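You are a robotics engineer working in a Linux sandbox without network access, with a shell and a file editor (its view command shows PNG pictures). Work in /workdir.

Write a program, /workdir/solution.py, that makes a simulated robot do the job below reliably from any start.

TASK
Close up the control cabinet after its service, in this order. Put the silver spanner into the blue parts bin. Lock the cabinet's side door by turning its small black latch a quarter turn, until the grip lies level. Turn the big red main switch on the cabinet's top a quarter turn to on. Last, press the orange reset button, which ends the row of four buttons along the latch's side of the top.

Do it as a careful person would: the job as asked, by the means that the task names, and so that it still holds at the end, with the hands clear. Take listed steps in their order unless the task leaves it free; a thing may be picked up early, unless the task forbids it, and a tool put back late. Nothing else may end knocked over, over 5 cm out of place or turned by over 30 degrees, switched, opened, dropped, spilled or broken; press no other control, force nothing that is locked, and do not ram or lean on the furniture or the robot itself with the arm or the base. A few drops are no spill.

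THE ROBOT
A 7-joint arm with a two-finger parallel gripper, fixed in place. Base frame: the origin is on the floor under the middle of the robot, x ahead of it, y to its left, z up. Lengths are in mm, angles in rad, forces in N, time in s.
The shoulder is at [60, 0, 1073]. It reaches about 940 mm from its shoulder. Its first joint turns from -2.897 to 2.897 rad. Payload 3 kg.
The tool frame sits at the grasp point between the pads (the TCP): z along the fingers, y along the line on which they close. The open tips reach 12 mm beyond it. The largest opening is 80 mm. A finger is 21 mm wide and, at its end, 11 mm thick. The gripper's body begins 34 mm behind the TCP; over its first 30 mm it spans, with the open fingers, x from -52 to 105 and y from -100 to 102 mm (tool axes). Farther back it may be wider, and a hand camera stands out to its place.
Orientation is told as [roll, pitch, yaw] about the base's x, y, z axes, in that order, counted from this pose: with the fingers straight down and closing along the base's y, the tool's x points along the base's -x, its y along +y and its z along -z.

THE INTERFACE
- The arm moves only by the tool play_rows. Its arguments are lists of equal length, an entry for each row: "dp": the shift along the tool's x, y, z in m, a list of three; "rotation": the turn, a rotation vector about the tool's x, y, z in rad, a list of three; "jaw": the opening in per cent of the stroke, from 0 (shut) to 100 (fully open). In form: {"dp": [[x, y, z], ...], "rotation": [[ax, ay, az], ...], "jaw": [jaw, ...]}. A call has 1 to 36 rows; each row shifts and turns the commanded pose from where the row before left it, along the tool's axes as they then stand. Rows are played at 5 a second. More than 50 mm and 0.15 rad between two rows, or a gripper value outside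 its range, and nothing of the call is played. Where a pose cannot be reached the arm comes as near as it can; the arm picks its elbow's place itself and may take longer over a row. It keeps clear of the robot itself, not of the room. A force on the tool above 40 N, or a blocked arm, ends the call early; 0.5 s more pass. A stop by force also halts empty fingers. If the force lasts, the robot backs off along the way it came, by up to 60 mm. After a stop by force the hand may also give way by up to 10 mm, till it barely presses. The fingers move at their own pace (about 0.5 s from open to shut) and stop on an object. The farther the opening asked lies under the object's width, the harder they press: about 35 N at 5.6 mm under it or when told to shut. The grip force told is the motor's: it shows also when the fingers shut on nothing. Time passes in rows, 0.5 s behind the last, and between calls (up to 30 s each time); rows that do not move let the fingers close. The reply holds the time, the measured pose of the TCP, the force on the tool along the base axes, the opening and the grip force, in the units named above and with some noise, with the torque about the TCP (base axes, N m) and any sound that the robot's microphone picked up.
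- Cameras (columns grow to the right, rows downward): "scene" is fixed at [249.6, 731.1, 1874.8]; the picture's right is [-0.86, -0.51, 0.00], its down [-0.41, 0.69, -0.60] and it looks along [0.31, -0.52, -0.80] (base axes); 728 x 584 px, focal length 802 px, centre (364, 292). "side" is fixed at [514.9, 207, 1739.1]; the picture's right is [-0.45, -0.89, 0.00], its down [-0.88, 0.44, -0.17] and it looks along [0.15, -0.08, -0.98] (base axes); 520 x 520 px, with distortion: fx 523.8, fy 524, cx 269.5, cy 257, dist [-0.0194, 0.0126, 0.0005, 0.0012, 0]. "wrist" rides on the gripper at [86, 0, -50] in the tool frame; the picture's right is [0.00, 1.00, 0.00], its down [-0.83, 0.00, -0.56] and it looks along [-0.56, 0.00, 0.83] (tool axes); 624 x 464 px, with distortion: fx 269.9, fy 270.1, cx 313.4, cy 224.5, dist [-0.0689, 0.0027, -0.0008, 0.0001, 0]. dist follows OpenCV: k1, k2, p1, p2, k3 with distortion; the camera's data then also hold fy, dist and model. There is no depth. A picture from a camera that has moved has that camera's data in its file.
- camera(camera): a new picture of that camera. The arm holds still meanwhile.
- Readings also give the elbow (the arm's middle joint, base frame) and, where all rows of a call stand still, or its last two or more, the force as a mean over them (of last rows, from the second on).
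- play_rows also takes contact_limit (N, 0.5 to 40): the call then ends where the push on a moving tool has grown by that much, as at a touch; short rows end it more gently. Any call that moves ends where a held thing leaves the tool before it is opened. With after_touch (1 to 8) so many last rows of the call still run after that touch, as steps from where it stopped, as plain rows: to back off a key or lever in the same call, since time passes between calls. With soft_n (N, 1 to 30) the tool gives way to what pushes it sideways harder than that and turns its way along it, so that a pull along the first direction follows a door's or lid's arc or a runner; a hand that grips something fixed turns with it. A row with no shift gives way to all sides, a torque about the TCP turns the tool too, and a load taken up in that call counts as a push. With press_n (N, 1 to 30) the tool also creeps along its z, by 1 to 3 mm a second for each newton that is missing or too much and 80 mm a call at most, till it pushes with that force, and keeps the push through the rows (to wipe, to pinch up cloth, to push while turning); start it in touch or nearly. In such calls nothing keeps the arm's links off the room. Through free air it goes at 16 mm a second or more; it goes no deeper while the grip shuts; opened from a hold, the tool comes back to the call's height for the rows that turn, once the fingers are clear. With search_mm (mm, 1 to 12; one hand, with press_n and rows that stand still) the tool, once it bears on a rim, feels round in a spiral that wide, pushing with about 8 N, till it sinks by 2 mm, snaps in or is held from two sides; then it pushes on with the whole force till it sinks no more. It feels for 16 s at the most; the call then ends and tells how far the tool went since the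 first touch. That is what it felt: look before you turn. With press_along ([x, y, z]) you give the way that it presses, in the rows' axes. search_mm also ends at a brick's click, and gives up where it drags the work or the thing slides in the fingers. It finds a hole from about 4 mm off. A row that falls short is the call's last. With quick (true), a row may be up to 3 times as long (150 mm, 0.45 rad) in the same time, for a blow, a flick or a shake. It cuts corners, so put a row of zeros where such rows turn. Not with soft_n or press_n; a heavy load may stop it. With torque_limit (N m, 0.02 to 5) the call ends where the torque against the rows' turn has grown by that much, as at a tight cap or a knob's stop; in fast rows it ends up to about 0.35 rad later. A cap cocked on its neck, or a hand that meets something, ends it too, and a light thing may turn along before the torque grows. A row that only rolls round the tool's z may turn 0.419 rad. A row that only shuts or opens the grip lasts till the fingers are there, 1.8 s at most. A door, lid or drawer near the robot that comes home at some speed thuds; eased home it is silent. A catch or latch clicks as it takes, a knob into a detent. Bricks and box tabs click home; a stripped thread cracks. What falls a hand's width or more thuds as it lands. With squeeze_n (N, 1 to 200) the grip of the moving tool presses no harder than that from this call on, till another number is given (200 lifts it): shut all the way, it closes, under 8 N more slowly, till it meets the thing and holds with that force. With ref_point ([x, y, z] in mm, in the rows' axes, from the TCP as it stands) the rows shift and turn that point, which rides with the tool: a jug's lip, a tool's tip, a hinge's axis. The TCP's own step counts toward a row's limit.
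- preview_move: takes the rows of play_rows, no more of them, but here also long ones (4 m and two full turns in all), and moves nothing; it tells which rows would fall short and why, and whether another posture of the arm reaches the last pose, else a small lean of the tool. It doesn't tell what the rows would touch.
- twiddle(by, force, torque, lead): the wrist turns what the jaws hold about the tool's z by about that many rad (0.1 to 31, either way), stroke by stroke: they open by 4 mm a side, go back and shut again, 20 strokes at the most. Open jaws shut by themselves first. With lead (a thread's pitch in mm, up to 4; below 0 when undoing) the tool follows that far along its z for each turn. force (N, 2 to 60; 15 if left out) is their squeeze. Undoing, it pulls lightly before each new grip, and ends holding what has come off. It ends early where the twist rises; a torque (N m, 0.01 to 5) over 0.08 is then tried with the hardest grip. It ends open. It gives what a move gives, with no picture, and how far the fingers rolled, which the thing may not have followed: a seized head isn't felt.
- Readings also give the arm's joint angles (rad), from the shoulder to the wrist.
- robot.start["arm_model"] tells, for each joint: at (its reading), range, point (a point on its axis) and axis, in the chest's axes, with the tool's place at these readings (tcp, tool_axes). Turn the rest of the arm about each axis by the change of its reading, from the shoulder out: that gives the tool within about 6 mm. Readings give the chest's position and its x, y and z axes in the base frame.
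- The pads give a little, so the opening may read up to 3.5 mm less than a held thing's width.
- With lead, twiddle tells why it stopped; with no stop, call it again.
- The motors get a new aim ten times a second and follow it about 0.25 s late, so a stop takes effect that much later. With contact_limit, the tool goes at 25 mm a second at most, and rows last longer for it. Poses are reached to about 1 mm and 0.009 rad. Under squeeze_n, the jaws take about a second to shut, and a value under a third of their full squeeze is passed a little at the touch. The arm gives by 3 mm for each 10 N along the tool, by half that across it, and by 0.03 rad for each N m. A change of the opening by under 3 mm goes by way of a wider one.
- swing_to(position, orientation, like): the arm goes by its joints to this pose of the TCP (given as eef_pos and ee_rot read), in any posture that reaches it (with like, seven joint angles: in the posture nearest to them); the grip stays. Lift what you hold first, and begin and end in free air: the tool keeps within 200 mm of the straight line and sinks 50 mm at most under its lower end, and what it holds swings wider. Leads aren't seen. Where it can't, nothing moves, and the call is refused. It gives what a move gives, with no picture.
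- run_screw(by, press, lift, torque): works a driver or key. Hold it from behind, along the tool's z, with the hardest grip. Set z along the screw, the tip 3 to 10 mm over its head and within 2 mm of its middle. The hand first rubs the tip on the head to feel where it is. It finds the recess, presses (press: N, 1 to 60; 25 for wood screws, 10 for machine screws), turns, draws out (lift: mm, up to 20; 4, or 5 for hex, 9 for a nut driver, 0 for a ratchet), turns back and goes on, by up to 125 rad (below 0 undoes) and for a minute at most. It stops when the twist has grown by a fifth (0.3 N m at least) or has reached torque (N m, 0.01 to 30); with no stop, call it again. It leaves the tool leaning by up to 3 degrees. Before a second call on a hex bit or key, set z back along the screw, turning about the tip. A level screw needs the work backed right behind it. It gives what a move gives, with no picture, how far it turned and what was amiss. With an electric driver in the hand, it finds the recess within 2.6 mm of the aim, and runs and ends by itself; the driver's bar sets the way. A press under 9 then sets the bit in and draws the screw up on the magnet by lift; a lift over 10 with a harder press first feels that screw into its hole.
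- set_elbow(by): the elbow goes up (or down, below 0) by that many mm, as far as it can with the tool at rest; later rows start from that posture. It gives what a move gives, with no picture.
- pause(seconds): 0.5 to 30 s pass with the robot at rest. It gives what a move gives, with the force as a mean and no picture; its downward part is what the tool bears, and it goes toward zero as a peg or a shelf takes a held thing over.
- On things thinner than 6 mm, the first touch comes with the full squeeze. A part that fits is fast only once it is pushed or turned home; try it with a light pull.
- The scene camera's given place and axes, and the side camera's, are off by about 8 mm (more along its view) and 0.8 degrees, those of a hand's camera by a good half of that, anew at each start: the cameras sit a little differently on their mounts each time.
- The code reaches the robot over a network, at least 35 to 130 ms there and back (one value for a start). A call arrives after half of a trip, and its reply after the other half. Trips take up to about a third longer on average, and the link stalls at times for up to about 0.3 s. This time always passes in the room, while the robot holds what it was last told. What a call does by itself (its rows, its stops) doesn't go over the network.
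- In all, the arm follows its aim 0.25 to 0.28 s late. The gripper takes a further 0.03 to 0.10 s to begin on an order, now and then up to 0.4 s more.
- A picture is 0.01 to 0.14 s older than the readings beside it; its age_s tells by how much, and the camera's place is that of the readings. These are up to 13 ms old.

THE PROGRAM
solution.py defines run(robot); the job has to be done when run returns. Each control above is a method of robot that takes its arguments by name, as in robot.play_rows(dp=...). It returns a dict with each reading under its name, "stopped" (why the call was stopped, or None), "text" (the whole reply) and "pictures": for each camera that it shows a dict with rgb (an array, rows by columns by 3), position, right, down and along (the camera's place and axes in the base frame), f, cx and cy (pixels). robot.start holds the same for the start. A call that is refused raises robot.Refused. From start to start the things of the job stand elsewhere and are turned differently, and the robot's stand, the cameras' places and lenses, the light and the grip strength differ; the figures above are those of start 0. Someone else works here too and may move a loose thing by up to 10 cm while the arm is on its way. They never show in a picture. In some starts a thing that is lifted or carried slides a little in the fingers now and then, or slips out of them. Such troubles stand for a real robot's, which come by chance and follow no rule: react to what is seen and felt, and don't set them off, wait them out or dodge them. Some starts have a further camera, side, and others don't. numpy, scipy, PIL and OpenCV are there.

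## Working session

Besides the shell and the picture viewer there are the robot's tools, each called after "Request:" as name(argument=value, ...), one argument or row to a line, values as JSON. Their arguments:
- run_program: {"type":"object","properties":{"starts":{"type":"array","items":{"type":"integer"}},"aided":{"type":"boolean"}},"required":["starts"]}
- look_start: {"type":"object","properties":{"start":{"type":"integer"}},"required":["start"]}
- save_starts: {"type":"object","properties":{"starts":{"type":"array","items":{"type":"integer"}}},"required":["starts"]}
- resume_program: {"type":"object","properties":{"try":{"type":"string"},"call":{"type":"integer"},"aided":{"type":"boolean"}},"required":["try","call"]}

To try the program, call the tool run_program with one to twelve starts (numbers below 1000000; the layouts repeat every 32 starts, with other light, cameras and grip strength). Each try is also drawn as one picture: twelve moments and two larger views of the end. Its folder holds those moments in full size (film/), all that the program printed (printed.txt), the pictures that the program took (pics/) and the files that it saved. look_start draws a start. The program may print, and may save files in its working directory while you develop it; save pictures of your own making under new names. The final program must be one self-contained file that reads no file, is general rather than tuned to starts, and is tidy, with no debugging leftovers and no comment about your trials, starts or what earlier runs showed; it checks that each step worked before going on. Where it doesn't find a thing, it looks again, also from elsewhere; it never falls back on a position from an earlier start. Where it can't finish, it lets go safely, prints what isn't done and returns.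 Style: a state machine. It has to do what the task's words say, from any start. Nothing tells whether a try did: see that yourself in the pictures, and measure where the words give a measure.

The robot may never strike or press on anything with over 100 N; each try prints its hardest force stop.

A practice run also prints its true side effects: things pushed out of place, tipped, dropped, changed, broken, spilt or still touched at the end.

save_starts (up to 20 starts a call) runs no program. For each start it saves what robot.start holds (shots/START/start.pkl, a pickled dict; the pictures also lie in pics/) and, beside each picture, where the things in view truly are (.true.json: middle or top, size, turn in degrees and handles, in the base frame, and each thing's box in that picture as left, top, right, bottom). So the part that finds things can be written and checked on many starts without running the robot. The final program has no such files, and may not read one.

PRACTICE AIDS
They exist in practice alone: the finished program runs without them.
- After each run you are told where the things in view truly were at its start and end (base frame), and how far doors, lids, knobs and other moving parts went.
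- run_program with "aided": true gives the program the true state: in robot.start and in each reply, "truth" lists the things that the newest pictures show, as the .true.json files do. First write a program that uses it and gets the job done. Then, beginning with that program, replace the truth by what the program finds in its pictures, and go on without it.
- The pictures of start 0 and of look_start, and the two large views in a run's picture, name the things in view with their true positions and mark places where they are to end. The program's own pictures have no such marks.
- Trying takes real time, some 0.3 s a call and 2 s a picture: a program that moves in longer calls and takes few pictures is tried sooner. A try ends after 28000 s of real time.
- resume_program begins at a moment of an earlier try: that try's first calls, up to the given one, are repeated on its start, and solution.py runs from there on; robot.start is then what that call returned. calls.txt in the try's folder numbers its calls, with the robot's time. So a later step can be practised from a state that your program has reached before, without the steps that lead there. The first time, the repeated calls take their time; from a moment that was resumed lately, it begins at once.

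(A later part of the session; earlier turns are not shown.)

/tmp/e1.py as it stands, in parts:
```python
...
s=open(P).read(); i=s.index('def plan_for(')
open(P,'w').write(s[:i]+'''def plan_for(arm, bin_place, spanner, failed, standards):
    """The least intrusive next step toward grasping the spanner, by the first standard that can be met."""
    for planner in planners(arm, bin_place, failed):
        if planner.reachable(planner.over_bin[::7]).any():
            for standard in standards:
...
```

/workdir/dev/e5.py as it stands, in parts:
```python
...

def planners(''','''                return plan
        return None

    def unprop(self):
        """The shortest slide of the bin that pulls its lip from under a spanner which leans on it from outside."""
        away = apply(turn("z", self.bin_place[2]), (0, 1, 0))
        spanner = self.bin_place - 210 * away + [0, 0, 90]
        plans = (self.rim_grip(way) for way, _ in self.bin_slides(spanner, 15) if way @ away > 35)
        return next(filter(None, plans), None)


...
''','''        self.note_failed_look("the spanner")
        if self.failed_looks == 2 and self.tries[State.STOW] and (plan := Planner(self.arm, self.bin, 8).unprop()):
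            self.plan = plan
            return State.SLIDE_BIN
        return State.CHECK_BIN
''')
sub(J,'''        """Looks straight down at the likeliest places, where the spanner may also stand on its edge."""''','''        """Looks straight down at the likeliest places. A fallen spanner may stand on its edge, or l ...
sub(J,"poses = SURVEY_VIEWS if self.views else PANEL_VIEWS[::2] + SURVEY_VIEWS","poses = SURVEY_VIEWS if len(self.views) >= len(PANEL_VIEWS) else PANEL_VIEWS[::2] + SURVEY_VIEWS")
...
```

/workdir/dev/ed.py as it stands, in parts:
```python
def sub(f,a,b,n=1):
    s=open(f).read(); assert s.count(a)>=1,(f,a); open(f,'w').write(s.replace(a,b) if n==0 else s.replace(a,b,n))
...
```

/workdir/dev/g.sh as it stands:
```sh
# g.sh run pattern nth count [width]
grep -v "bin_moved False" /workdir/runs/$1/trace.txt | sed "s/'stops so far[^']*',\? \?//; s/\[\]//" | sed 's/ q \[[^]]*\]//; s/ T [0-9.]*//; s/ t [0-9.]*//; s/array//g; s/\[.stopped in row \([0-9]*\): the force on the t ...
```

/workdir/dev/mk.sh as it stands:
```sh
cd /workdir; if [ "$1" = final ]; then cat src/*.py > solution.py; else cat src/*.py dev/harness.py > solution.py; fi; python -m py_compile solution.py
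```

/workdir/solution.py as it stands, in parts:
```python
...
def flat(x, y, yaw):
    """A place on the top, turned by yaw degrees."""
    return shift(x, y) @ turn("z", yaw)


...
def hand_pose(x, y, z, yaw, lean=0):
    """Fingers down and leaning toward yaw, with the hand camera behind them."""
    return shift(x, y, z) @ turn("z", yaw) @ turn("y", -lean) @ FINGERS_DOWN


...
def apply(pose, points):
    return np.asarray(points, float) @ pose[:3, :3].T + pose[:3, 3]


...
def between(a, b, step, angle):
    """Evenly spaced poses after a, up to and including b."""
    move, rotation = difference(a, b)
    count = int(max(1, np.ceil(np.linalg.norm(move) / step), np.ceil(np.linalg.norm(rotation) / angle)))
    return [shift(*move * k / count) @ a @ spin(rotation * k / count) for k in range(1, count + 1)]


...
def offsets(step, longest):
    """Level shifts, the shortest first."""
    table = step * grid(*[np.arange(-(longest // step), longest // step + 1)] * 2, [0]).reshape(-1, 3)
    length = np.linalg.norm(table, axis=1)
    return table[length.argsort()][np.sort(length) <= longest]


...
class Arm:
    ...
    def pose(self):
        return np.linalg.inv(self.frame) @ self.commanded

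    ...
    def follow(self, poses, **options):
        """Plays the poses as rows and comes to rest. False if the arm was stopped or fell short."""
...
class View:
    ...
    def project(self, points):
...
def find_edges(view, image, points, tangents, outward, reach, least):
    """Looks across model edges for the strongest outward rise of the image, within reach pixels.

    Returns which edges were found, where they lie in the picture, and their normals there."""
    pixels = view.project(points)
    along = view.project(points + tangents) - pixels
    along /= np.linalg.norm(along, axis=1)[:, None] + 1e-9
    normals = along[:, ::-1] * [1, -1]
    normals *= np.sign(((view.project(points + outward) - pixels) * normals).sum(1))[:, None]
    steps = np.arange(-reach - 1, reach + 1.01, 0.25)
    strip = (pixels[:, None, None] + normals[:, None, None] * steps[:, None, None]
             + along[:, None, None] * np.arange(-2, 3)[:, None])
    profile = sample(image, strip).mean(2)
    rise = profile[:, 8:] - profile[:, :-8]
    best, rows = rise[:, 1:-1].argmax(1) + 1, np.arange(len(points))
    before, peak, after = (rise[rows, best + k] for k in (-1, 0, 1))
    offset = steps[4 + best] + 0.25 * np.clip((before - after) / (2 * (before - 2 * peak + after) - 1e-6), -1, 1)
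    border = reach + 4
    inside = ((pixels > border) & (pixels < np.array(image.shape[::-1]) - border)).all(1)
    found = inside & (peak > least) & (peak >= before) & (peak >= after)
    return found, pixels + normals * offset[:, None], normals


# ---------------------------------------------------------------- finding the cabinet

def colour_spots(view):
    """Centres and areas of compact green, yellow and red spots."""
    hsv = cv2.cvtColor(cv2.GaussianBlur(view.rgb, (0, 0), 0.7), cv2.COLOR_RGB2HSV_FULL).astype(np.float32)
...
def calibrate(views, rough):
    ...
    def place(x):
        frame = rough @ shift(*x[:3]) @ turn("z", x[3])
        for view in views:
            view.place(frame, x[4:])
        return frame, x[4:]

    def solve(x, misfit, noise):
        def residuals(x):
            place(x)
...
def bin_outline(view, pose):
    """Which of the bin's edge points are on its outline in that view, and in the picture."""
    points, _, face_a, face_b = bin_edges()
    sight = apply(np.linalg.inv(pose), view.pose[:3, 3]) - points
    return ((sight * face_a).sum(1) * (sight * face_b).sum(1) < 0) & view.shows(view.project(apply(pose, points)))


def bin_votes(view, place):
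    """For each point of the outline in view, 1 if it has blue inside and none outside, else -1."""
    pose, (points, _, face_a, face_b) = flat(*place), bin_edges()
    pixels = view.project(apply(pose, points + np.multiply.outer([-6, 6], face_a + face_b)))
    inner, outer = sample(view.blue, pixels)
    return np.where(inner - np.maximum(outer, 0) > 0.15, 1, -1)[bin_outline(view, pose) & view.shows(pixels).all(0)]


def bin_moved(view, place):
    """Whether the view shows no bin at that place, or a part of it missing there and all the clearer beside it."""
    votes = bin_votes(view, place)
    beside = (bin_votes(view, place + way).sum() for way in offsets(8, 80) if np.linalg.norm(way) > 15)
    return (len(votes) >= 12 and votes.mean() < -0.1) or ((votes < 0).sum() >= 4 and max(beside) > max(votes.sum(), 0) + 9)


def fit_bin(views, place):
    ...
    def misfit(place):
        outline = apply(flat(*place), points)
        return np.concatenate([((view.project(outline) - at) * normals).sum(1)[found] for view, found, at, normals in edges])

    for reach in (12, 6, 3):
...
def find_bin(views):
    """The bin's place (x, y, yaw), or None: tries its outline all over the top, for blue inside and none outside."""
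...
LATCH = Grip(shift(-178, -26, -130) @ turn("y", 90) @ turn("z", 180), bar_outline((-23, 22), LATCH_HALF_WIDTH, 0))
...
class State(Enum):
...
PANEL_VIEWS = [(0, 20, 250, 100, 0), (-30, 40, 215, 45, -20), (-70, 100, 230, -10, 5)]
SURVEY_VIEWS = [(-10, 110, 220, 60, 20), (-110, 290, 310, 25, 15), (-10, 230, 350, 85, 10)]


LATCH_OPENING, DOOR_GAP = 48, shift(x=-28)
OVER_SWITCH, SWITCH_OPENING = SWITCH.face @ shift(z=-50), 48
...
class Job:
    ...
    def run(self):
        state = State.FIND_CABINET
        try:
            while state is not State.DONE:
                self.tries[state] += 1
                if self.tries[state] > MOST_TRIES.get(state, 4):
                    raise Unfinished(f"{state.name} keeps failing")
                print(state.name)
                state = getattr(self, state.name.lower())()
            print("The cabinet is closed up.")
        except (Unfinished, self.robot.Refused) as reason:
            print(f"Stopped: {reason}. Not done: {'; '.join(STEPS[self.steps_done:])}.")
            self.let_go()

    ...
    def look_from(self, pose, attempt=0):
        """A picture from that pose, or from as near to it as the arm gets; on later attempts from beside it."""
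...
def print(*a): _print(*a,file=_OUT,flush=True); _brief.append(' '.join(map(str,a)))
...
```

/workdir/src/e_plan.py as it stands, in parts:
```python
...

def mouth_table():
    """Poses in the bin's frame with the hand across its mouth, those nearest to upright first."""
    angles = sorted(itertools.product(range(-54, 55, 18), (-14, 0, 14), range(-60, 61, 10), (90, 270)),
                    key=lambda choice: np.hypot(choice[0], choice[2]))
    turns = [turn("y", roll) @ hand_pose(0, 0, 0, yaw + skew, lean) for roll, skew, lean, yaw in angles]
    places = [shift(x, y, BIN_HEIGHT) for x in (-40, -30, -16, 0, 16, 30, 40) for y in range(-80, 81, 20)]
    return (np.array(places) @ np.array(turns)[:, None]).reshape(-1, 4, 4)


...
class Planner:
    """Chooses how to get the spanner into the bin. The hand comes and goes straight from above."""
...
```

```bash
cd /workdir; sh dev/g.sh 030_start16 ^SURVEY 1 80 220
```

```text
SURVEY
 pic 3 ('spanner', ([-28., 272., 44., 82., 29.])) ('parts bin', ([ -7., 443., 62., 10., 0.]))
 find_bin [ -7.69 441.94 9.76]
 find_spanner (([-10., 278., 71.]), 4.0, 0.42, 0.83)
INSPECT
 find_spanner (([-29., 278., 84.]), 4.0, 0.87, 0.79)
CHOOSE
 plan_for ('GRASP', ([-31.2 , 257.12, 13.64]), ([ 0.02, 0.17, -0.98]), None)
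GRASP
 find_spanner (([-26., 280., 82.]), 4.0, 0.9, 0.77)
 play_ 6 {'cl': 5} [-29.4 256.8 73.1] F [0.1, 0.0, 0.1] open 30.1 
 find_spanner (([-25. , 282. , 81.5]), 4.0, 0.75, 0.74)
 play_ 3 {'cl': 5} [-28.9 257.2 21.5] F [0.2, -0.3, 0.1] open 30.1 
 play_ 2 {'cl': 5} [-32.2 257.5 20.5] F [-1.1, -0.3, -0.1] open 30.1 
 play_ 11 {'cl': 3} [-32.8 256.4 13.9] F [0.6, 0.1, 0.0] open 30.1 TOUCH7 
 find_spanner (([-26. , 282. , 81.5]), 4.0, 0.47, 0.29)
 play_ 2 {'squeeze_n': 20} [-33.1 256.2 14. ] F [0.6, 0.4, 2.4] open 12.6 G 14.3 
 play_ 2 {'squeeze_n': 20} [-32.8 256.5 14. ] F [0.9, -0.1, 3.0] open 12.0 G 16.7 
STOW
 play_ 36 [-24.2 399.9 232.8] F [0.1, -0.8, -0.5] open 12.2 G 17.4 inhand [-20. 1. -28.] vs [-20. -1. 13.] tilt 18 vs 38
 play_ 6 [-19. 419.5 255.6] F [0.0, 0.0, -0.5] open 12.2 G 16.9 inhand [-21. 0. -27.] vs [-20. -1. 13.] tilt 32 vs 60
 pic 10 ('spanner', ([-13., 386., 257., -80., 32.])) ('parts bin', ([ -7., 443., 62., 10., 0.]))
 play_ 5 {'cl': 4} [-19. 419.4 136.6] F [0.0, 0.5, 0.1] open 12.2 G 16.8 inhand [-21. 0. -28.] vs [-20. -1. 13.] tilt 32 vs 60
 play_ 2 [-19.1 419.5 136.6] F [0.4, 0.5, -0.4] open 40.3 MOVED spanner [ 4. -4. -92.]
CHECK_BIN
 play_ 5 [-17.8 419.2 214. ] F [-0.3, -0.3, -0.1] open 40.3 
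 pic 11 ('spanner', ([ -9., 381., 46., -82., 26.])) ('parts bin', ([ -7., 443., 62., 10., 0.]))
 spanner_in_bin True
RETURN_BIN
REACH_LATCH
The cabinet is closed up.
```

View /workdir/runs/030_start16/film.png

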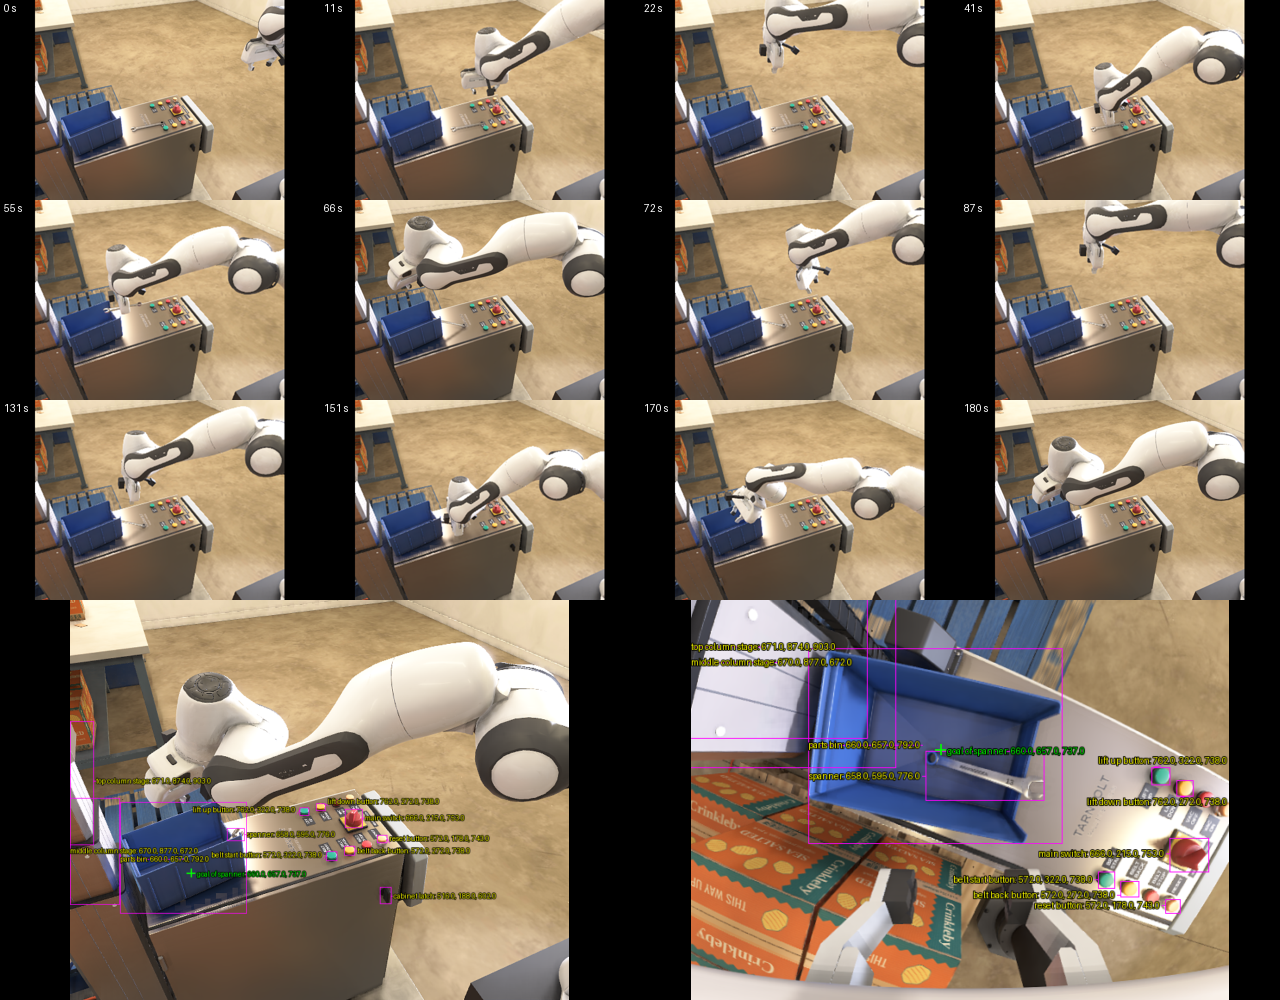

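Request:
resume_program(
  try="029_start17",
  call=127,
  aided=true,
)

```text
start 17: the program ran to its end; ended at 370 s after 62 calls; force stops 0; side effects: none; picture: runs/031_start17/film.png
truly, at the start (base frame, mm): spanner middle [510.0, -536.0, 734.0], turned -90.0 degrees; parts bin middle [715.0, -550.0, 792.0], turned -71.0 degrees; cabinet latch middle [288.0, -416.0, 602.0], turned to 0.0 degrees (shut 0.0, open 90.0); main switch middle [315.0, -566.0, 753.0], turned to 0.0 degrees (shut 0.0, open 90.0); reset button middle [278.0, -472.0, 743.0], slid to -0.0 (shut 0.0, open 4.0)
truly, at the end (base frame, mm): spanner middle [737.0, -542.0, 738.0], turned -163.0 degrees; parts bin middle [716.0, -550.0, 792.0], turned -71.0 degrees; cabinet latch middle [288.0, -416.0, 602.0], turned to 0.0 degrees (shut 0.0, open 90.0); main switch middle [315.0, -566.0, 753.0], turned to 0.0 degrees (shut 0.0, open 90.0); reset button middle [278.0, -472.0, 743.0], slid to -0.0 (shut 0.0, open 4.0); top column stage middle [974.0, -571.0, 903.0], slid to -0.0 (shut -125.0, open 125.0); belt start button middle [422.0, -472.0, 738.0], slid to -0.0 (shut 0.0, open 4.0); lift up button middle [422.0, -662.0, 738.0], slid to -0.0 (shut 0.0, open 4.0); belt back button middle [372.0, -472.0, 738.0], slid to -0.0 (shut 0.0, open 4.0); lift down button middle [372.0, -662.0, 738.0], slid to -0.0 (shut 0.0, open 4.0); belt stop button middle [322.0, -472.0, 738.0], slid to -0.0 (shut 0.0, open 4.0)
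truly, parts that move: cabinet latch turns from 0 (shut) to 90 (open) degrees: 0 at the start, 0 to 0 on the way, 0 at the end; main switch turns from 0 (shut) to 90 (open) degrees: 0 at the start, 0 to 0 on the way, 0 at the end; reset button slides from 0 (shut) to 4 (open) mm: -0 at the start, -0 to -0 on the way, -0 at the end; vacuum off button slides from 0 (shut) to 4 (open) mm: -0 at the start, -0 to -0 on the way, -0 at the end; vacuum on button slides from 0 (shut) to 4 (open) mm: -0 at the start, -0 to -0 on the way, -0 at the end; lift down button slides from 0 (shut) to 4 (open) mm: -0 at the start, -0 to -0 on the way, -0 at the end; belt stop button slides from 0 (shut) to 4 (open) mm: -0 at the start, -0 to -0 on the way, -0 at the end; belt back button slides from 0 (shut) to 4 (open) mm: -0 at the start, -0 to -0 on the way, -0 at the end
.. DRAG [ner50] SURVEY CHOOSE GRASP STOW [ner119] CHECK_BIN RETURN_BIN REACH_LATCH The cabinet is closed up.
```

Request:
resume_program(
  try="029_start25",
  call=237,
  aided=true,
)

```text
start 25: the program ran to its end; ended at 649 s after 91 calls; force stops 0; side effects: none; picture: runs/032_start25/film.png
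truly, at the start (base frame, mm): spanner middle [750.0, 183.0, 734.0], turned -45.0 degrees; parts bin middle [863.0, 297.0, 792.0], turned -135.0 degrees; cabinet latch middle [462.0, 157.0, 602.0], turned to 0.0 degrees (shut 0.0, open 90.0); main switch middle [588.0, 70.0, 753.0], turned to 0.0 degrees (shut 0.0, open 90.0); reset button middle [495.0, 111.0, 743.0], slid to -0.0 (shut 0.0, open 4.0); vacuum on button middle [629.0, -24.0, 743.0], slid to -0.0 (shut 0.0, open 4.0)
truly, at the end (base frame, mm): spanner middle [864.0, 321.0, 738.0], turned -33.0 degrees; parts bin middle [845.0, 333.0, 792.0], turned -135.0 degrees; cabinet latch middle [462.0, 157.0, 602.0], turned to 0.0 degrees (shut 0.0, open 90.0); main switch middle [588.0, 70.0, 753.0], turned to 0.0 degrees (shut 0.0, open 90.0); reset button middle [495.0, 111.0, 743.0], slid to -0.0 (shut 0.0, open 4.0); belt start button middle [597.0, 212.0, 738.0], slid to -0.0 (shut 0.0, open 4.0); lift up button middle [731.0, 78.0, 738.0], slid to -0.0 (shut 0.0, open 4.0); belt back button middle [561.0, 177.0, 738.0], slid to -0.0 (shut 0.0, open 4.0); top column stage middle [1057.0, 533.0, 903.0], slid to -0.0 (shut -125.0, open 125.0); lift down button middle [696.0, 43.0, 738.0], slid to -0.0 (shut 0.0, open 4.0); belt stop button middle [526.0, 142.0, 738.0], slid to -0.0 (shut 0.0, open 4.0); vacuum off button middle [660.0, 7.0, 738.0], slid to -0.0 (shut 0.0, open 4.0); vacuum on button middle [629.0, -24.0, 743.0], slid to -0.0 (shut 0.0, open 4.0)
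truly, parts that move: cabinet latch turns from 0 (shut) to 90 (open) degrees: 0 at the start, 0 to 0 on the way, 0 at the end; main switch turns from 0 (shut) to 90 (open) degrees: 0 at the start, 0 to 0 on the way, 0 at the end; reset button slides from 0 (shut) to 4 (open) mm: -0 at the start, -0 to -0 on the way, -0 at the end; vacuum on button slides from 0 (shut) to 4 (open) mm: -0 at the start, -0 to -0 on the way, -0 at the end; belt stop button slides from 0 (shut) to 4 (open) mm: -0 at the start, -0 to -0 on the way, -0 at the end; belt back button slides from 0 (shut) to 4 (open) mm: -0 at the start, -0 to -0 on the way, -0 at the end; vacuum off button slides from 0 (shut) to 4 (open) mm: -0 at the start, -0 to -0 on the way, -0 at the end; lift down button slides from 0 (shut) to 4 (open) mm: -0 at the start, -0 to -0 on the way, -0 at the end
.. DRAG [ner52] SURVEY CHOOSE DRAG [ner6] SURVEY CHOOSE GRASP STOW [ner109] CHECK_BIN RETURN_BIN REACH_LATCH The cabinet is closed up.
```

```bash
cd /workdir; sh dev/g.sh 031_start17 ^SURVEY 1 50 200; echo; sh dev/g.sh 032_start25 ^SURVEY 1 70 200
```

```text
SURVEY
 pic 3 ('spanner', ([ 23., 219., 4., 28., 1.])) ('parts bin', ([-17., 400., 62., 19., 0.]))
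 find_bin [-16.96 400.35 18.69]
 find_spanner (([ 25., 220., 27.]), 4.0, 0.71, 1.0)
CHOOSE
 plan_for ('DRAG', ([ 25., 220., 18.]), ([ 0., 0., -1.]), ([ 20, -50, 0]))
DRAG
 find_spanner (([ 23., 218., 26.]), 4.0, 0.56, 1.0)
 play_ 5 {'cl': 5} [ 25.3 220.2 83.9] F [0.2, -0.6, -1.2] open 0.0 
 find_spanner (([ 21. , 218. , 26.5]), 4.0, 0.78, 1.0)
 play_ 3 {'cl': 5} [ 24.9 219.2 31.2] F [-0.4, 0.4, 0.6] open 0.0 
 play_ 16 {'cl': 3} [ 25.3 220.2 18.2] F [-0.6, 0.7, 1.3] open 0.0 TOUCH14 
 play_ 12 {'press_n': 6} [ 45.4 171.3 18.3] F [0.5, -0.8, 5.9] open 0.0 MOVED spanner [-46. -20. 0.]
 play_ 9 [ 44.7 170. 211.8] F [-0.8, -0.2, 0.8] open 0.0 
SURVEY
 pic 8 ('spanner', ([ 43., 173., 4., 23., 1.])) ('parts bin', ([-17., 400., 62., 19., 0.]))
 find_bin [-17.13 400.41 18.75]
 find_spanner (([ 44., 173., 22.]), 4.0, 0.7, 1.0)
CHOOSE
 plan_for ('GRASP', ([ 46.78, 174.12, 12. ]), ([ 0., 0., -1.]), None)
GRASP
 find_spanner (([ 43. , 172. , 22.5]), 4.0, 0.75, 1.0)
 play_ 6 {'cl': 5} [ 46.5 173.3 71.7] F [0.0, 0.4, 0.3] open 29.9 
 find_spanner (([ 43. , 174. , 23.5]), 4.0, 0.78, 0.81)
 play_ 3 {'cl': 5} [ 46.6 172.7 18.7] F [0.1, 0.2, 0.8] open 29.9 
 play_ 11 {'cl': 3} [ 46.7 173.9 12.4] F [0.3, 0.1, 1.0] open 29.9 TOUCH9 
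 find_spanner (([ 43., 175., 24.]), 4.0, 0.68, 0.47)
 play_ 2 {'squeeze_n': 20} [ 46.9 173.8 12.4] F [0.1, 0.0, 0.8] open 13.3 G 20.2 
 play_ 2 {'squeeze_n': 20} [ 46.9 173.8 12.4] F [1.2, 0.7, -0.2] open 13.3 G 19.7 
STOW
 play_ 31 [-16.7 400.6 226.6] F [0.3, 0.2, -1.0] open 13.3 G 19.6 inhand [4. 1. 8.] vs [3. 0. 8.] tilt 51 vs 50
 pic 16 ('spanner', ([-19., 409., 224., -70., 51.])) ('parts bin', ([-17., 400., 62., 19., 0.]))
 play_ 4 {'cl': 4} [-17.3 400. 129. ] F [0.4, -0.4, -0.7] open 13.3 G 20.0 inhand [3. 1. 8.] vs [3. 0. 8.] tilt 51 vs 50
 play_ 2 [-17.3 400. 129.1] F [1.3, -0.9, 0.1] open 40.4 MOVED spanner [ 14. 6. -118.]
CHECK_BIN
 play_ 5 [-17.4 401. 213.2] F [0.3, 0.9, -0.4] open 40.4 
 pic 17 ('spanner', ([-25., 422., 8., -73., 1.])) ('parts bin', ([-17., 401., 62., 19., 0.]))
 spanner_in_bin True
RETURN_BIN
REACH_LATCH
The cabinet is closed up.

SURVEY
 pic 4 ('spanner', ([ 39., 233., 4., -10., 179.])) ('parts bin', ([ -4., 368., 62., -90., 0.]))
 find_bin [ -4.47 369.14 268.91]
 find_spanner (([ 38., 234., 350.]), 4.0, 0.67, 1.0)
CHOOSE
 plan_for ('DRAG', ([ 39. , 239.67, 20.87]), ([ 0.06, 0.34, -0.94]), ([ 0, -60, 0]))
DRAG
 find_spanner (([ 37., 234., 350.]), 4.0, 0.84, 1.0)
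 play_ 5 {'cl': 5} [ 39.2 239. 86.5] F [0.5, -0.1, 0.4] open 0.2 
 find_spanner (([ 36., 235., 350.]), 4.0, 0.78, 1.0)
 play_ 3 {'cl': 5} [ 38.9 238.3 33.2] F [0.4, 0.1, 0.3] open 0.2 
 play_ 16 {'cl': 3} [ 39.2 239.2 20.6] F [0.0, -0.3, -0.4] open 0.2 TOUCH14 
 play_ 13 {'press_n': 6} [ 39.4 180.4 19.2] F [0.8, 0.7, 4.6] open 0.2 MOVED spanner [-36. -37. 0.]
 play_ 9 [ 39.4 179.1 212.6] F [0.0, -0.1, 0.3] open 0.2 
SURVEY
 pic 9 ('spanner', ([ 38., 182., 4., -9., 179.])) ('parts bin', ([ -4., 368., 62., -90., 0.]))
 find_bin [ -4.5 368.99 268.99]
 find_spanner (([ 39. , 182. , 350.5]), 4.0, 0.69, 1.0)
CHOOSE
 plan_for ('DRAG', ([ 39., 182., 18.]), ([ 0., 0., -1.]), ([ 0, -10, 0]))
DRAG
 find_spanner (([ 38. , 182. , 350.5]), 4.0, 0.68, 1.0)
 play_ 5 {'cl': 5} [ 39.4 182.5 83.6] F [0.1, 0.0, 0.2] open 0.2 
 find_spanner (([ 38., 183., 351.]), 4.0, 0.83, 1.0)
 play_ 3 {'cl': 5} [ 39.4 181.8 30.8] F [0.2, 0.4, -0.1] open 0.2 
 play_ 16 {'cl': 3} [ 38.5 181.4 17.7] F [-0.5, 0.1, 0.9] open 0.2 TOUCH14 
 play_ 3 {'press_n': 6} [ 39.4 174. 17.7] F [1.6, 1.3, 5.0] open 0.3 MOVED spanner [-4. -5. 0.]
 play_ 9 [ 39.3 173.5 211.3] F [0.1, -0.3, -0.4] open 0.2 
SURVEY
 pic 16 ('spanner', ([ 40., 175., 4., -6., 179.])) ('parts bin', ([ -4., 368., 62., -90., 0.]))
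 find_bin [ -4.54 369.13 268.88]
 find_spanner (([ 40. , 175. , 353.5]), 4.0, 0.7, 1.0)
CHOOSE
 plan_for ('GRASP', ([ 42.98, 174.66, 12. ]), ([ 0., 0., -1.]), None)
GRASP
 find_spanner (([ 37. , 175. , 353.5]), 4.0, 0.74, 1.0)
 play_ 6 {'cl': 5} [ 43.1 174.6 71.8] F [-0.2, 0.5, 0.0] open 30.3 
 find_spanner (([ 39., 175., 354.]), 4.0, 0.77, 0.61)
 play_ 3 {'cl': 5} [ 43.7 174.9 19.6] F [0.1, 0.6, -0.2] open 30.3 
 play_ 11 {'cl': 3} [ 43. 174.5 11.8] F [-0.3, -0.4, 0.0] open 30.3 TOUCH9 
 find_spanner (([ 39. , 178. , 350.5]), 4.0, 0.74, 0.29)
 play_ 2 {'squeeze_n': 20} [ 43.1 174.5 11.8] F [0.4, -0.3, 0.5] open 13.3 G 20.4 
 play_ 2 {'squeeze_n': 20} [ 43.1 174.5 11.8] F [-0.3, 0.4, 1.3] open 13.3 G 20.8 
STOW
 play_ 23 [ -4.4 369.7 220.8] F [0.1, 0.4, -0.4] open 13.3 G 20.3 inhand [-4. 1. 9.] vs [-3. -0. 8.] tilt 141 vs 40
 pic 24 ('spanner', ([ -2., 369., 212., 12., 141.])) ('parts bin', ([ -4., 368., 62., -90., 0.]))
 play_ 4 {'cl': 4} [ -5. 370.7 121.7] F [-0.3, -0.8, -0.8] open 13.3 G 20.0 inhand [-3. 1. 8.] vs [-3. -0. 8.] tilt 141 vs 40
 play_ 2 {'cl': 4} [ -4.3 368.4 123.5] F [0.5, 1.2, -1.0] open 13.3 G 20.6 inhand [-4. 1. 8.] vs [-3. -0. 8.] tilt 140 vs 40
 play_ 2 [ -4.3 368.4 123.5] F [-0.9, -0.2, -0.3] open 39.9 MOVED spanner [ 18. -10. -107.]
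CHECK_BIN
 play_ 5 [ -4. 369.3 215.7] F [-0.5, 0.3, -0.2] open 39.9 
 pic 25 ('spanner', ([ 18., 373., 8., 12., 179.])) ('parts bin', ([ -4., 368., 62., -90., 0.]))
 spanner_in_bin True
RETURN_BIN
REACH_LATCH
The cabinet is closed up.
```

View /workdir/runs/032_start25/film.png

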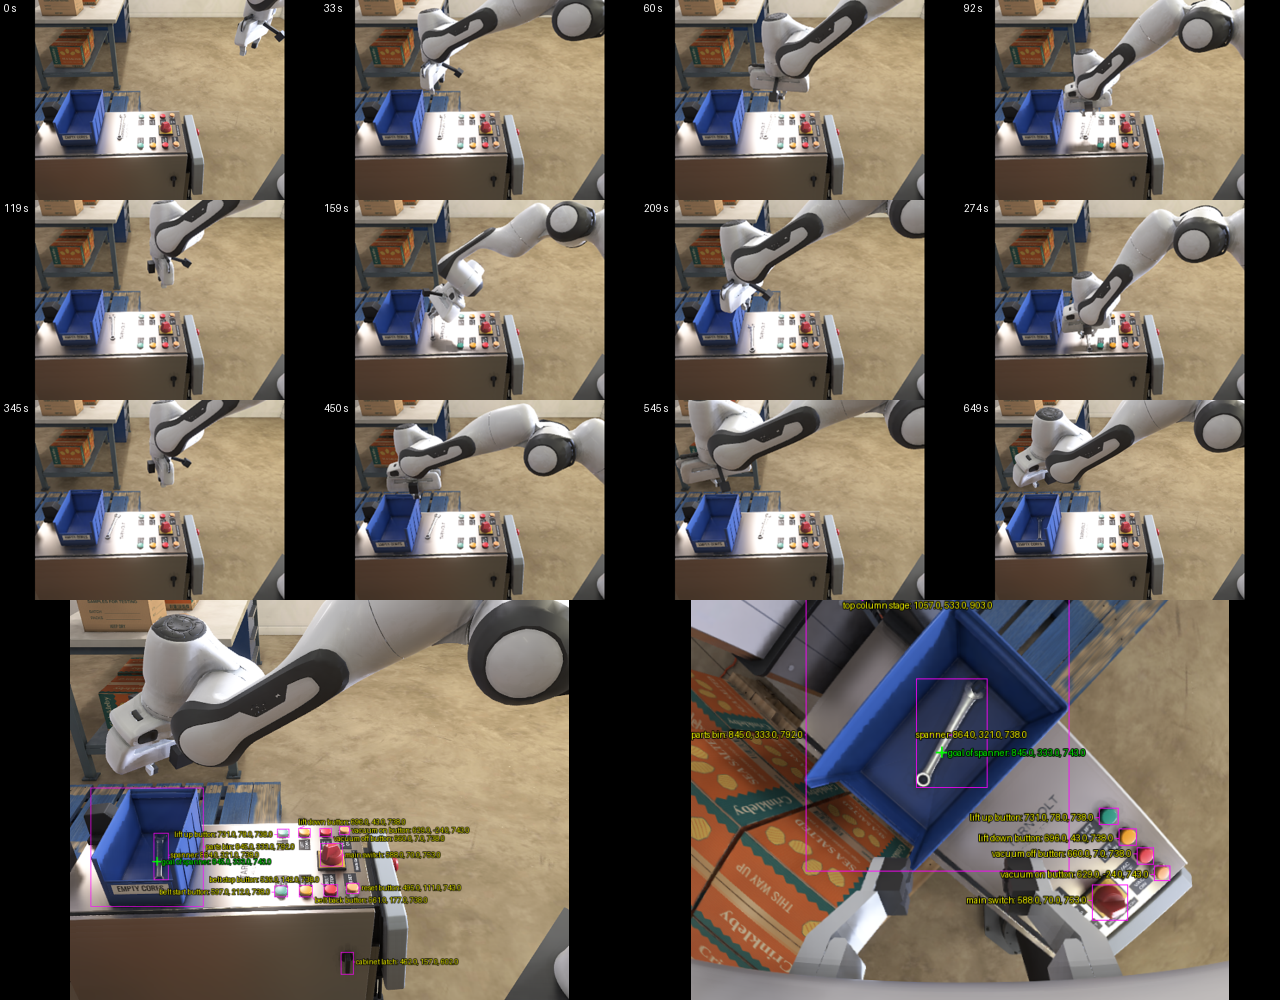

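```bash
cd /workdir; cat > dev/x_res2.py <<'EOF'

class Job(Job):
    def __init__(s,r):
        super().__init__(r); s.tries[State.STOW]=1
    def reach_latch(s): return State.DONE
    def inspect(s):
        if s.tries[State.SLIDE_BIN]==0: s.leads=[]
        return super().inspect()
EOF
sh dev/mk.sh; cat dev/x_res2.py >> solution.py; python -m py_compile solution.py
```

```text
(no output)
```

Request:
resume_program(
  try="029_start16",
  call=40,
  aided=true,
)

```text
start 16: the program ran to its end; ended at 338 s after 91 calls; force stops 0; side effects: none; picture: runs/033_start16/film.png
truly, at the start (base frame, mm): spanner middle [622.0, 400.0, 734.0], turned 83.0 degrees; parts bin middle [660.0, 657.0, 792.0], turned 10.0 degrees; cabinet latch middle [516.0, 188.0, 602.0], turned to 0.0 degrees (shut 0.0, open 90.0); main switch middle [666.0, 215.0, 753.0], turned to 0.0 degrees (shut 0.0, open 90.0); reset button middle [572.0, 178.0, 743.0], slid to -0.0 (shut 0.0, open 4.0)
truly, at the end (base frame, mm): spanner middle [639.0, 486.0, 774.0], turned 82.0 degrees; parts bin middle [660.0, 657.0, 792.0], turned 10.0 degrees; cabinet latch middle [516.0, 188.0, 602.0], turned to 0.0 degrees (shut 0.0, open 90.0); main switch middle [666.0, 215.0, 753.0], turned to 0.0 degrees (shut 0.0, open 90.0); reset button middle [572.0, 178.0, 743.0], slid to -0.0 (shut 0.0, open 4.0); lift up button middle [762.0, 322.0, 738.0], slid to -0.0 (shut 0.0, open 4.0); belt start button middle [572.0, 322.0, 738.0], slid to -0.0 (shut 0.0, open 4.0); lift down button middle [762.0, 272.0, 738.0], slid to -0.0 (shut 0.0, open 4.0); belt back button middle [572.0, 272.0, 738.0], slid to -0.0 (shut 0.0, open 4.0); vacuum off button middle [762.0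, 222.0, 738.0], slid to -0.0 (shut 0.0, open 4.0); belt stop button middle [572.0, 222.0, 738.0], slid to -0.0 (shut 0.0, open 4.0)
truly, parts that move: cabinet latch turns from 0 (shut) to 90 (open) degrees: 0 at the start, 0 to 0 on the way, 0 at the end; main switch turns from 0 (shut) to 90 (open) degrees: 0 at the start, 0 to 0 on the way, 0 at the end; reset button slides from 0 (shut) to 4 (open) mm: -0 at the start, -0 to -0 on the way, -0 at the end; top column stage slides from -125 (shut) to 125 (open) mm: -0 at the start, -0 to -0 on the way, -0 at the end; belt start button slides from 0 (shut) to 4 (open) mm: -0 at the start, -0 to -0 on the way, -0 at the end; vacuum off button slides from 0 (shut) to 4 (open) mm: -0 at the start, -0 to -0 on the way, -0 at the end; vacuum on button slides from 0 (shut) to 4 (open) mm: -0 at the start, -0 to -0 on the way, -0 at the end; belt stop button slides from 0 (shut) to 4 (open) mm: -0 at the start, -0 to -0 on the way, -0 at the end
FIND_CABINET CALIBRATE SURVEY INSPECT CHECK_BIN SURVEY INSPECT CHECK_BIN SURVEY INSPECT CHECK_BIN SURVEY INSPECT CHECK_BIN SURVEY INSPECT Stopped: the spanner is not to be seen. Not done: put the spanner into the bin; lock the door; turn the main switch on; press the reset button.
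```

```bash
cd /workdir; cp -r src dev/src_v5; cat dev/ed.py; python - <<'EOF'
import sys; sys.path.insert(0,'dev')
from ed import *
import re
# drop unprop
s=open(P).read(); i=s.index("\n    def unprop"); j=s.index("\n\ndef planners"); open(P,'w').write(s[:i]+s[j:])
sub(J,'''        if self.failed_looks == 2 and self.tries[State.STOW] and (plan := Planner(self.arm, self.bin, 8).unprop()):
            self.plan = plan
            return State.SLIDE_BIN
''','')
sub(J,'A fallen spanner may stand on its edge, or lean on the bin.','A fallen spanner may stand on its edge.')
sub(P,'\n\n\n\ndef mouth_table','\n\n\ndef mouth_table')
for f in (A,B,C,D,P,J):
    s=open(f).read()
    s=s.replace('LAMPS','BUTTONS').replace('LAMP_','BUTTON_').replace('lamps','buttons')
    s=re.sub(r'\blamp\b','button',s)
    open(f,'w').write(s)
EOF
sh dev/mk.sh final; awk 'length>120{print FILENAME":"FNR": "length": "$0}' src/*.py
```

```text
def sub(f,a,b,n=1):
    s=open(f).read(); assert s.count(a)>=1,(f,a); open(f,'w').write(s.replace(a,b) if n==0 else s.replace(a,b,n))
def cut(f,a,b,new):
    s=open(f).read(); i=s.index(a); j=s.index(b,i) if b else len(s); open(f,'w').write(s[:i]+new+s[j:])
A,B,C,D,P,J=['/workdir/src/'+x+'.py' for x in('a_head','b_arm','c_see','d_things','e_plan','f_job')]
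src/c_see.py:169: 122:         return [((view.project(points) - at) * normals).sum(1)[found] for view, (found, at, normals) in zip(views, edges)]
src/d_things.py:39: 123:     return (len(votes) >= 12 and votes.mean() < -0.1) or ((votes < 0).sum() >= 4 and max(beside) > max(votes.sum(), 0) + 9)
src/d_things.py:50: 125:         return np.concatenate([((view.project(outline) - at) * normals).sum(1)[found] for view, found, at, normals in edges])
src/d_things.py:56: 124:             found, at, normals = find_edges(view, -np.maximum(view.blue, 0), apply(pose, points), tangents @ pose[:3, :3].T,
src/d_things.py:79: 128:         inner, outer = (np.ravel_multi_index(np.round((side - corner) / cell).astype(int).T, space.shape[:3]) for side in sides)
src/e_plan.py:248: 121:     return (Planner(arm, bin_place, margin, avoid) for avoid in ([failed, []] if failed else [[]]) for margin in (10, 5))
src/f_job.py:100: 122:             return self.arm.follow([pose for a, b in zip([self.arm.pose, *way], way) for pose in between(a, b, 25, 0.14)])
src/f_job.py:299: 121:             place = find_bin([self.look_from(hand_pose(*pose), self.tries[State.STOW] - 1) for pose in SURVEY_VIEWS[1:]])
```

```bash
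cd /workdir; python - <<'EOF'
import sys; sys.path.insert(0,'dev')
from ed import *
sub(C,'''        return [((view.project(points) - at) * normals).sum(1)[found] for view, (found, at, normals) in zip(views, edges)]
''','''        return [edge_misfit(view, points, *found) for view, found in zip(views, edges)]
''')
sub(C,'''    return found, pixels + normals * offset[:, None], normals
''','''    return found, pixels + normals * offset[:, None], normals


def edge_misfit(view, points, found, pixels, normals):
    """By how many pixels the model's points lie beside the edges that were found for them."""
    return ((view.project(points) - pixels) * normals).sum(1)[found]
''')
sub(D,'''    beside = (bin_votes(view, place + way).sum() for way in offsets(8, 80) if np.linalg.norm(way) > 15)
    return (len(votes) >= 12 and votes.mean() < -0.1) or ((votes < 0).sum() >= 4 and max(beside) > max(votes.sum(), 0) + 9)
''','''    if len(votes) >= 12 and votes.mean() < -0.1:
        return True
    beside = (bin_votes(view, place + way).sum() for way in offsets(8, 80) if np.linalg.norm(way) > 15)
    return (votes < 0).sum() >= 4 and max(beside) > max(votes.sum(), 0) + 9
''')
sub(D,'''        outline = apply(flat(*place), points)
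        return np.concatenate([((view.project(outline) - at) * normals).sum(1)[found] for view, found, at, normals in edges])
''','''        placed = apply(flat(*place), points)
        return np.concatenate([edge_misfit(view, placed, *found) for view, found in zip(views, edges)])
''')
sub(D,'''        for view in views:
            outline = bin_outline(view, pose)
            found, at, normals = find_edges(view, -np.maximum(view.blue, 0), apply(pose, points), tangents @ pose[:3, :3].T,
                                            (face_a + face_b) @ pose[:3, :3].T, reach, 0.04)
            edges.append((view, found & outline, at, normals))
''','''        model = apply(pose, points), tangents @ pose[:3, :3].T, (face_a + face_b) @ pose[:3, :3].T
        for view in views:
            outline = bin_outline(view, pose)
            found, pixels, normals = find_edges(view, -np.maximum(view.blue, 0), *model, reach, 0.04)
            edges.append((found & outline, pixels, normals))
''')
sub(D,'''        inner, outer = (np.ravel_multi_index(np.round((side - corner) / cell).astype(int).T, space.shape[:3]) for side in sides)
''','''        cells = (np.round((side - corner) / cell).astype(int) for side in sides)
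        inner, outer = (np.ravel_multi_index(side.T, space.shape[:3]) for side in cells)
''')
sub(P,'''    return (Planner(arm, bin_place, margin, avoid) for avoid in ([failed, []] if failed else [[]]) for margin in (10, 5))
''','''    for avoid in [failed, []] if failed else [[]]:
        for margin in (10, 5):
            yield Planner(arm, bin_place, margin, avoid)
''')
sub(J,'''            return self.arm.follow([pose for a, b in zip([self.arm.pose, *way], way) for pose in between(a, b, 25, 0.14)])
''','''            legs = zip([self.arm.pose, *way], way)
            return self.arm.follow([pose for a, b in legs for pose in between(a, b, 25, 0.14)])
''')
sub(J,'''            place = find_bin([self.look_from(hand_pose(*pose), self.tries[State.STOW] - 1) for pose in SURVEY_VIEWS[1:]])
''','''            attempt = self.tries[State.STOW] - 1
            place = find_bin([self.look_from(hand_pose(*pose), attempt) for pose in SURVEY_VIEWS[1:]])
''')
sub(J,'''SURVEY_VIEWS = [(-10, 110, 220, 60, 20), (-110, 290, 310, 25, 15), (-10, 230, 350, 85, 10)]


LATCH''','''SURVEY_VIEWS = [(-10, 110, 220, 60, 20), (-110, 290, 310, 25, 15), (-10, 230, 350, 85, 10)]

LATCH''')
sub(J,'except (Unfinished, self.robot.Refused) as reason','except (Unfinished, self.robot.Refused, ValueError, cv2.error) as reason')
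EOF
sh dev/mk.sh final; awk 'length>120{print FILENAME":"FNR": "length": "$0}' solution.py; grep -n -B3 "^# -----" solution.py | head -80; tail -c 200 solution.py | od -c | tail -3
python - <<'EOF'
import ast,re,collections
src=open('/workdir/solution.py').read(); t=ast.parse(src)
names=collections.Counter(re.findall(r'[A-Za-z_]\w*',src))
defs=[]
for n in ast.walk(t):
    if isinstance(n,(ast.FunctionDef,ast.ClassDef)): defs.append(n.name)
    if isinstance(n,ast.Name) and isinstance(n.ctx,ast.Store): defs.append(n.id)
    if isinstance(n,ast.Attribute) and isinstance(n.ctx,ast.Store): defs.append(n.attr)
    if isinstance(n,ast.arg): defs.append(n.arg)
    if isinstance(n,ast.alias): defs.append(n.asname or n.name)
print([d for d in set(defs) if names[d]<2])
EOF
```

```text
16-from scipy.optimize import least_squares
17-from scipy.spatial.transform import Rotation
18-
19:# ---------------------------------------------------------------- shapes of the things
--
35-    """The job cannot be carried on; the message says why."""
36-
37-
38:# ---------------------------------------------------------------- geometry
--
111-    return table[length.argsort()][np.sort(length) <= longest]
112-
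113-
114:# ---------------------------------------------------------------- the arm
--
295-        return self.note(reply, goal) and self.move(goal)
296-
297-
298:# ---------------------------------------------------------------- pictures
--
374-    return ((view.project(points) - pixels) * normals).sum(1)[found]
375-
376-
377:# ---------------------------------------------------------------- finding the cabinet
--
481-    return place(x) if sum((abs(misfit) < 0.6).sum() >= 30 for misfit in label_misfit()) >= 3 else None
482-
483-
484:# ---------------------------------------------------------------- finding the bin
--
570-    return place if support > 0.55 else None
571-
572-
573:# ---------------------------------------------------------------- finding the spanner
--
702-    return any(6 < width < 60 < length for width, length in sizes)
703-
704-
705:# ---------------------------------------------------------------- reading the latch and the switch
--
721-    return place[2] if fit > 0.35 else None
722-
723-
724:# ---------------------------------------------------------------- planning the moves on the top
--
983-    return None
984-
985-
986:# ---------------------------------------------------------------- the job
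0000260   )   :  \n                   J   o   b   (   r   o   b   o   t
0000300   )   .   r   u   n   (   )  \n
0000310
['return_bin', 'reach_switch', 'turn_switch', 'check_bin', 'survey', 'turn_latch', 'reach_latch', 'slide_bin', 'inspect', 'press_reset', 'find_cabinet']
```

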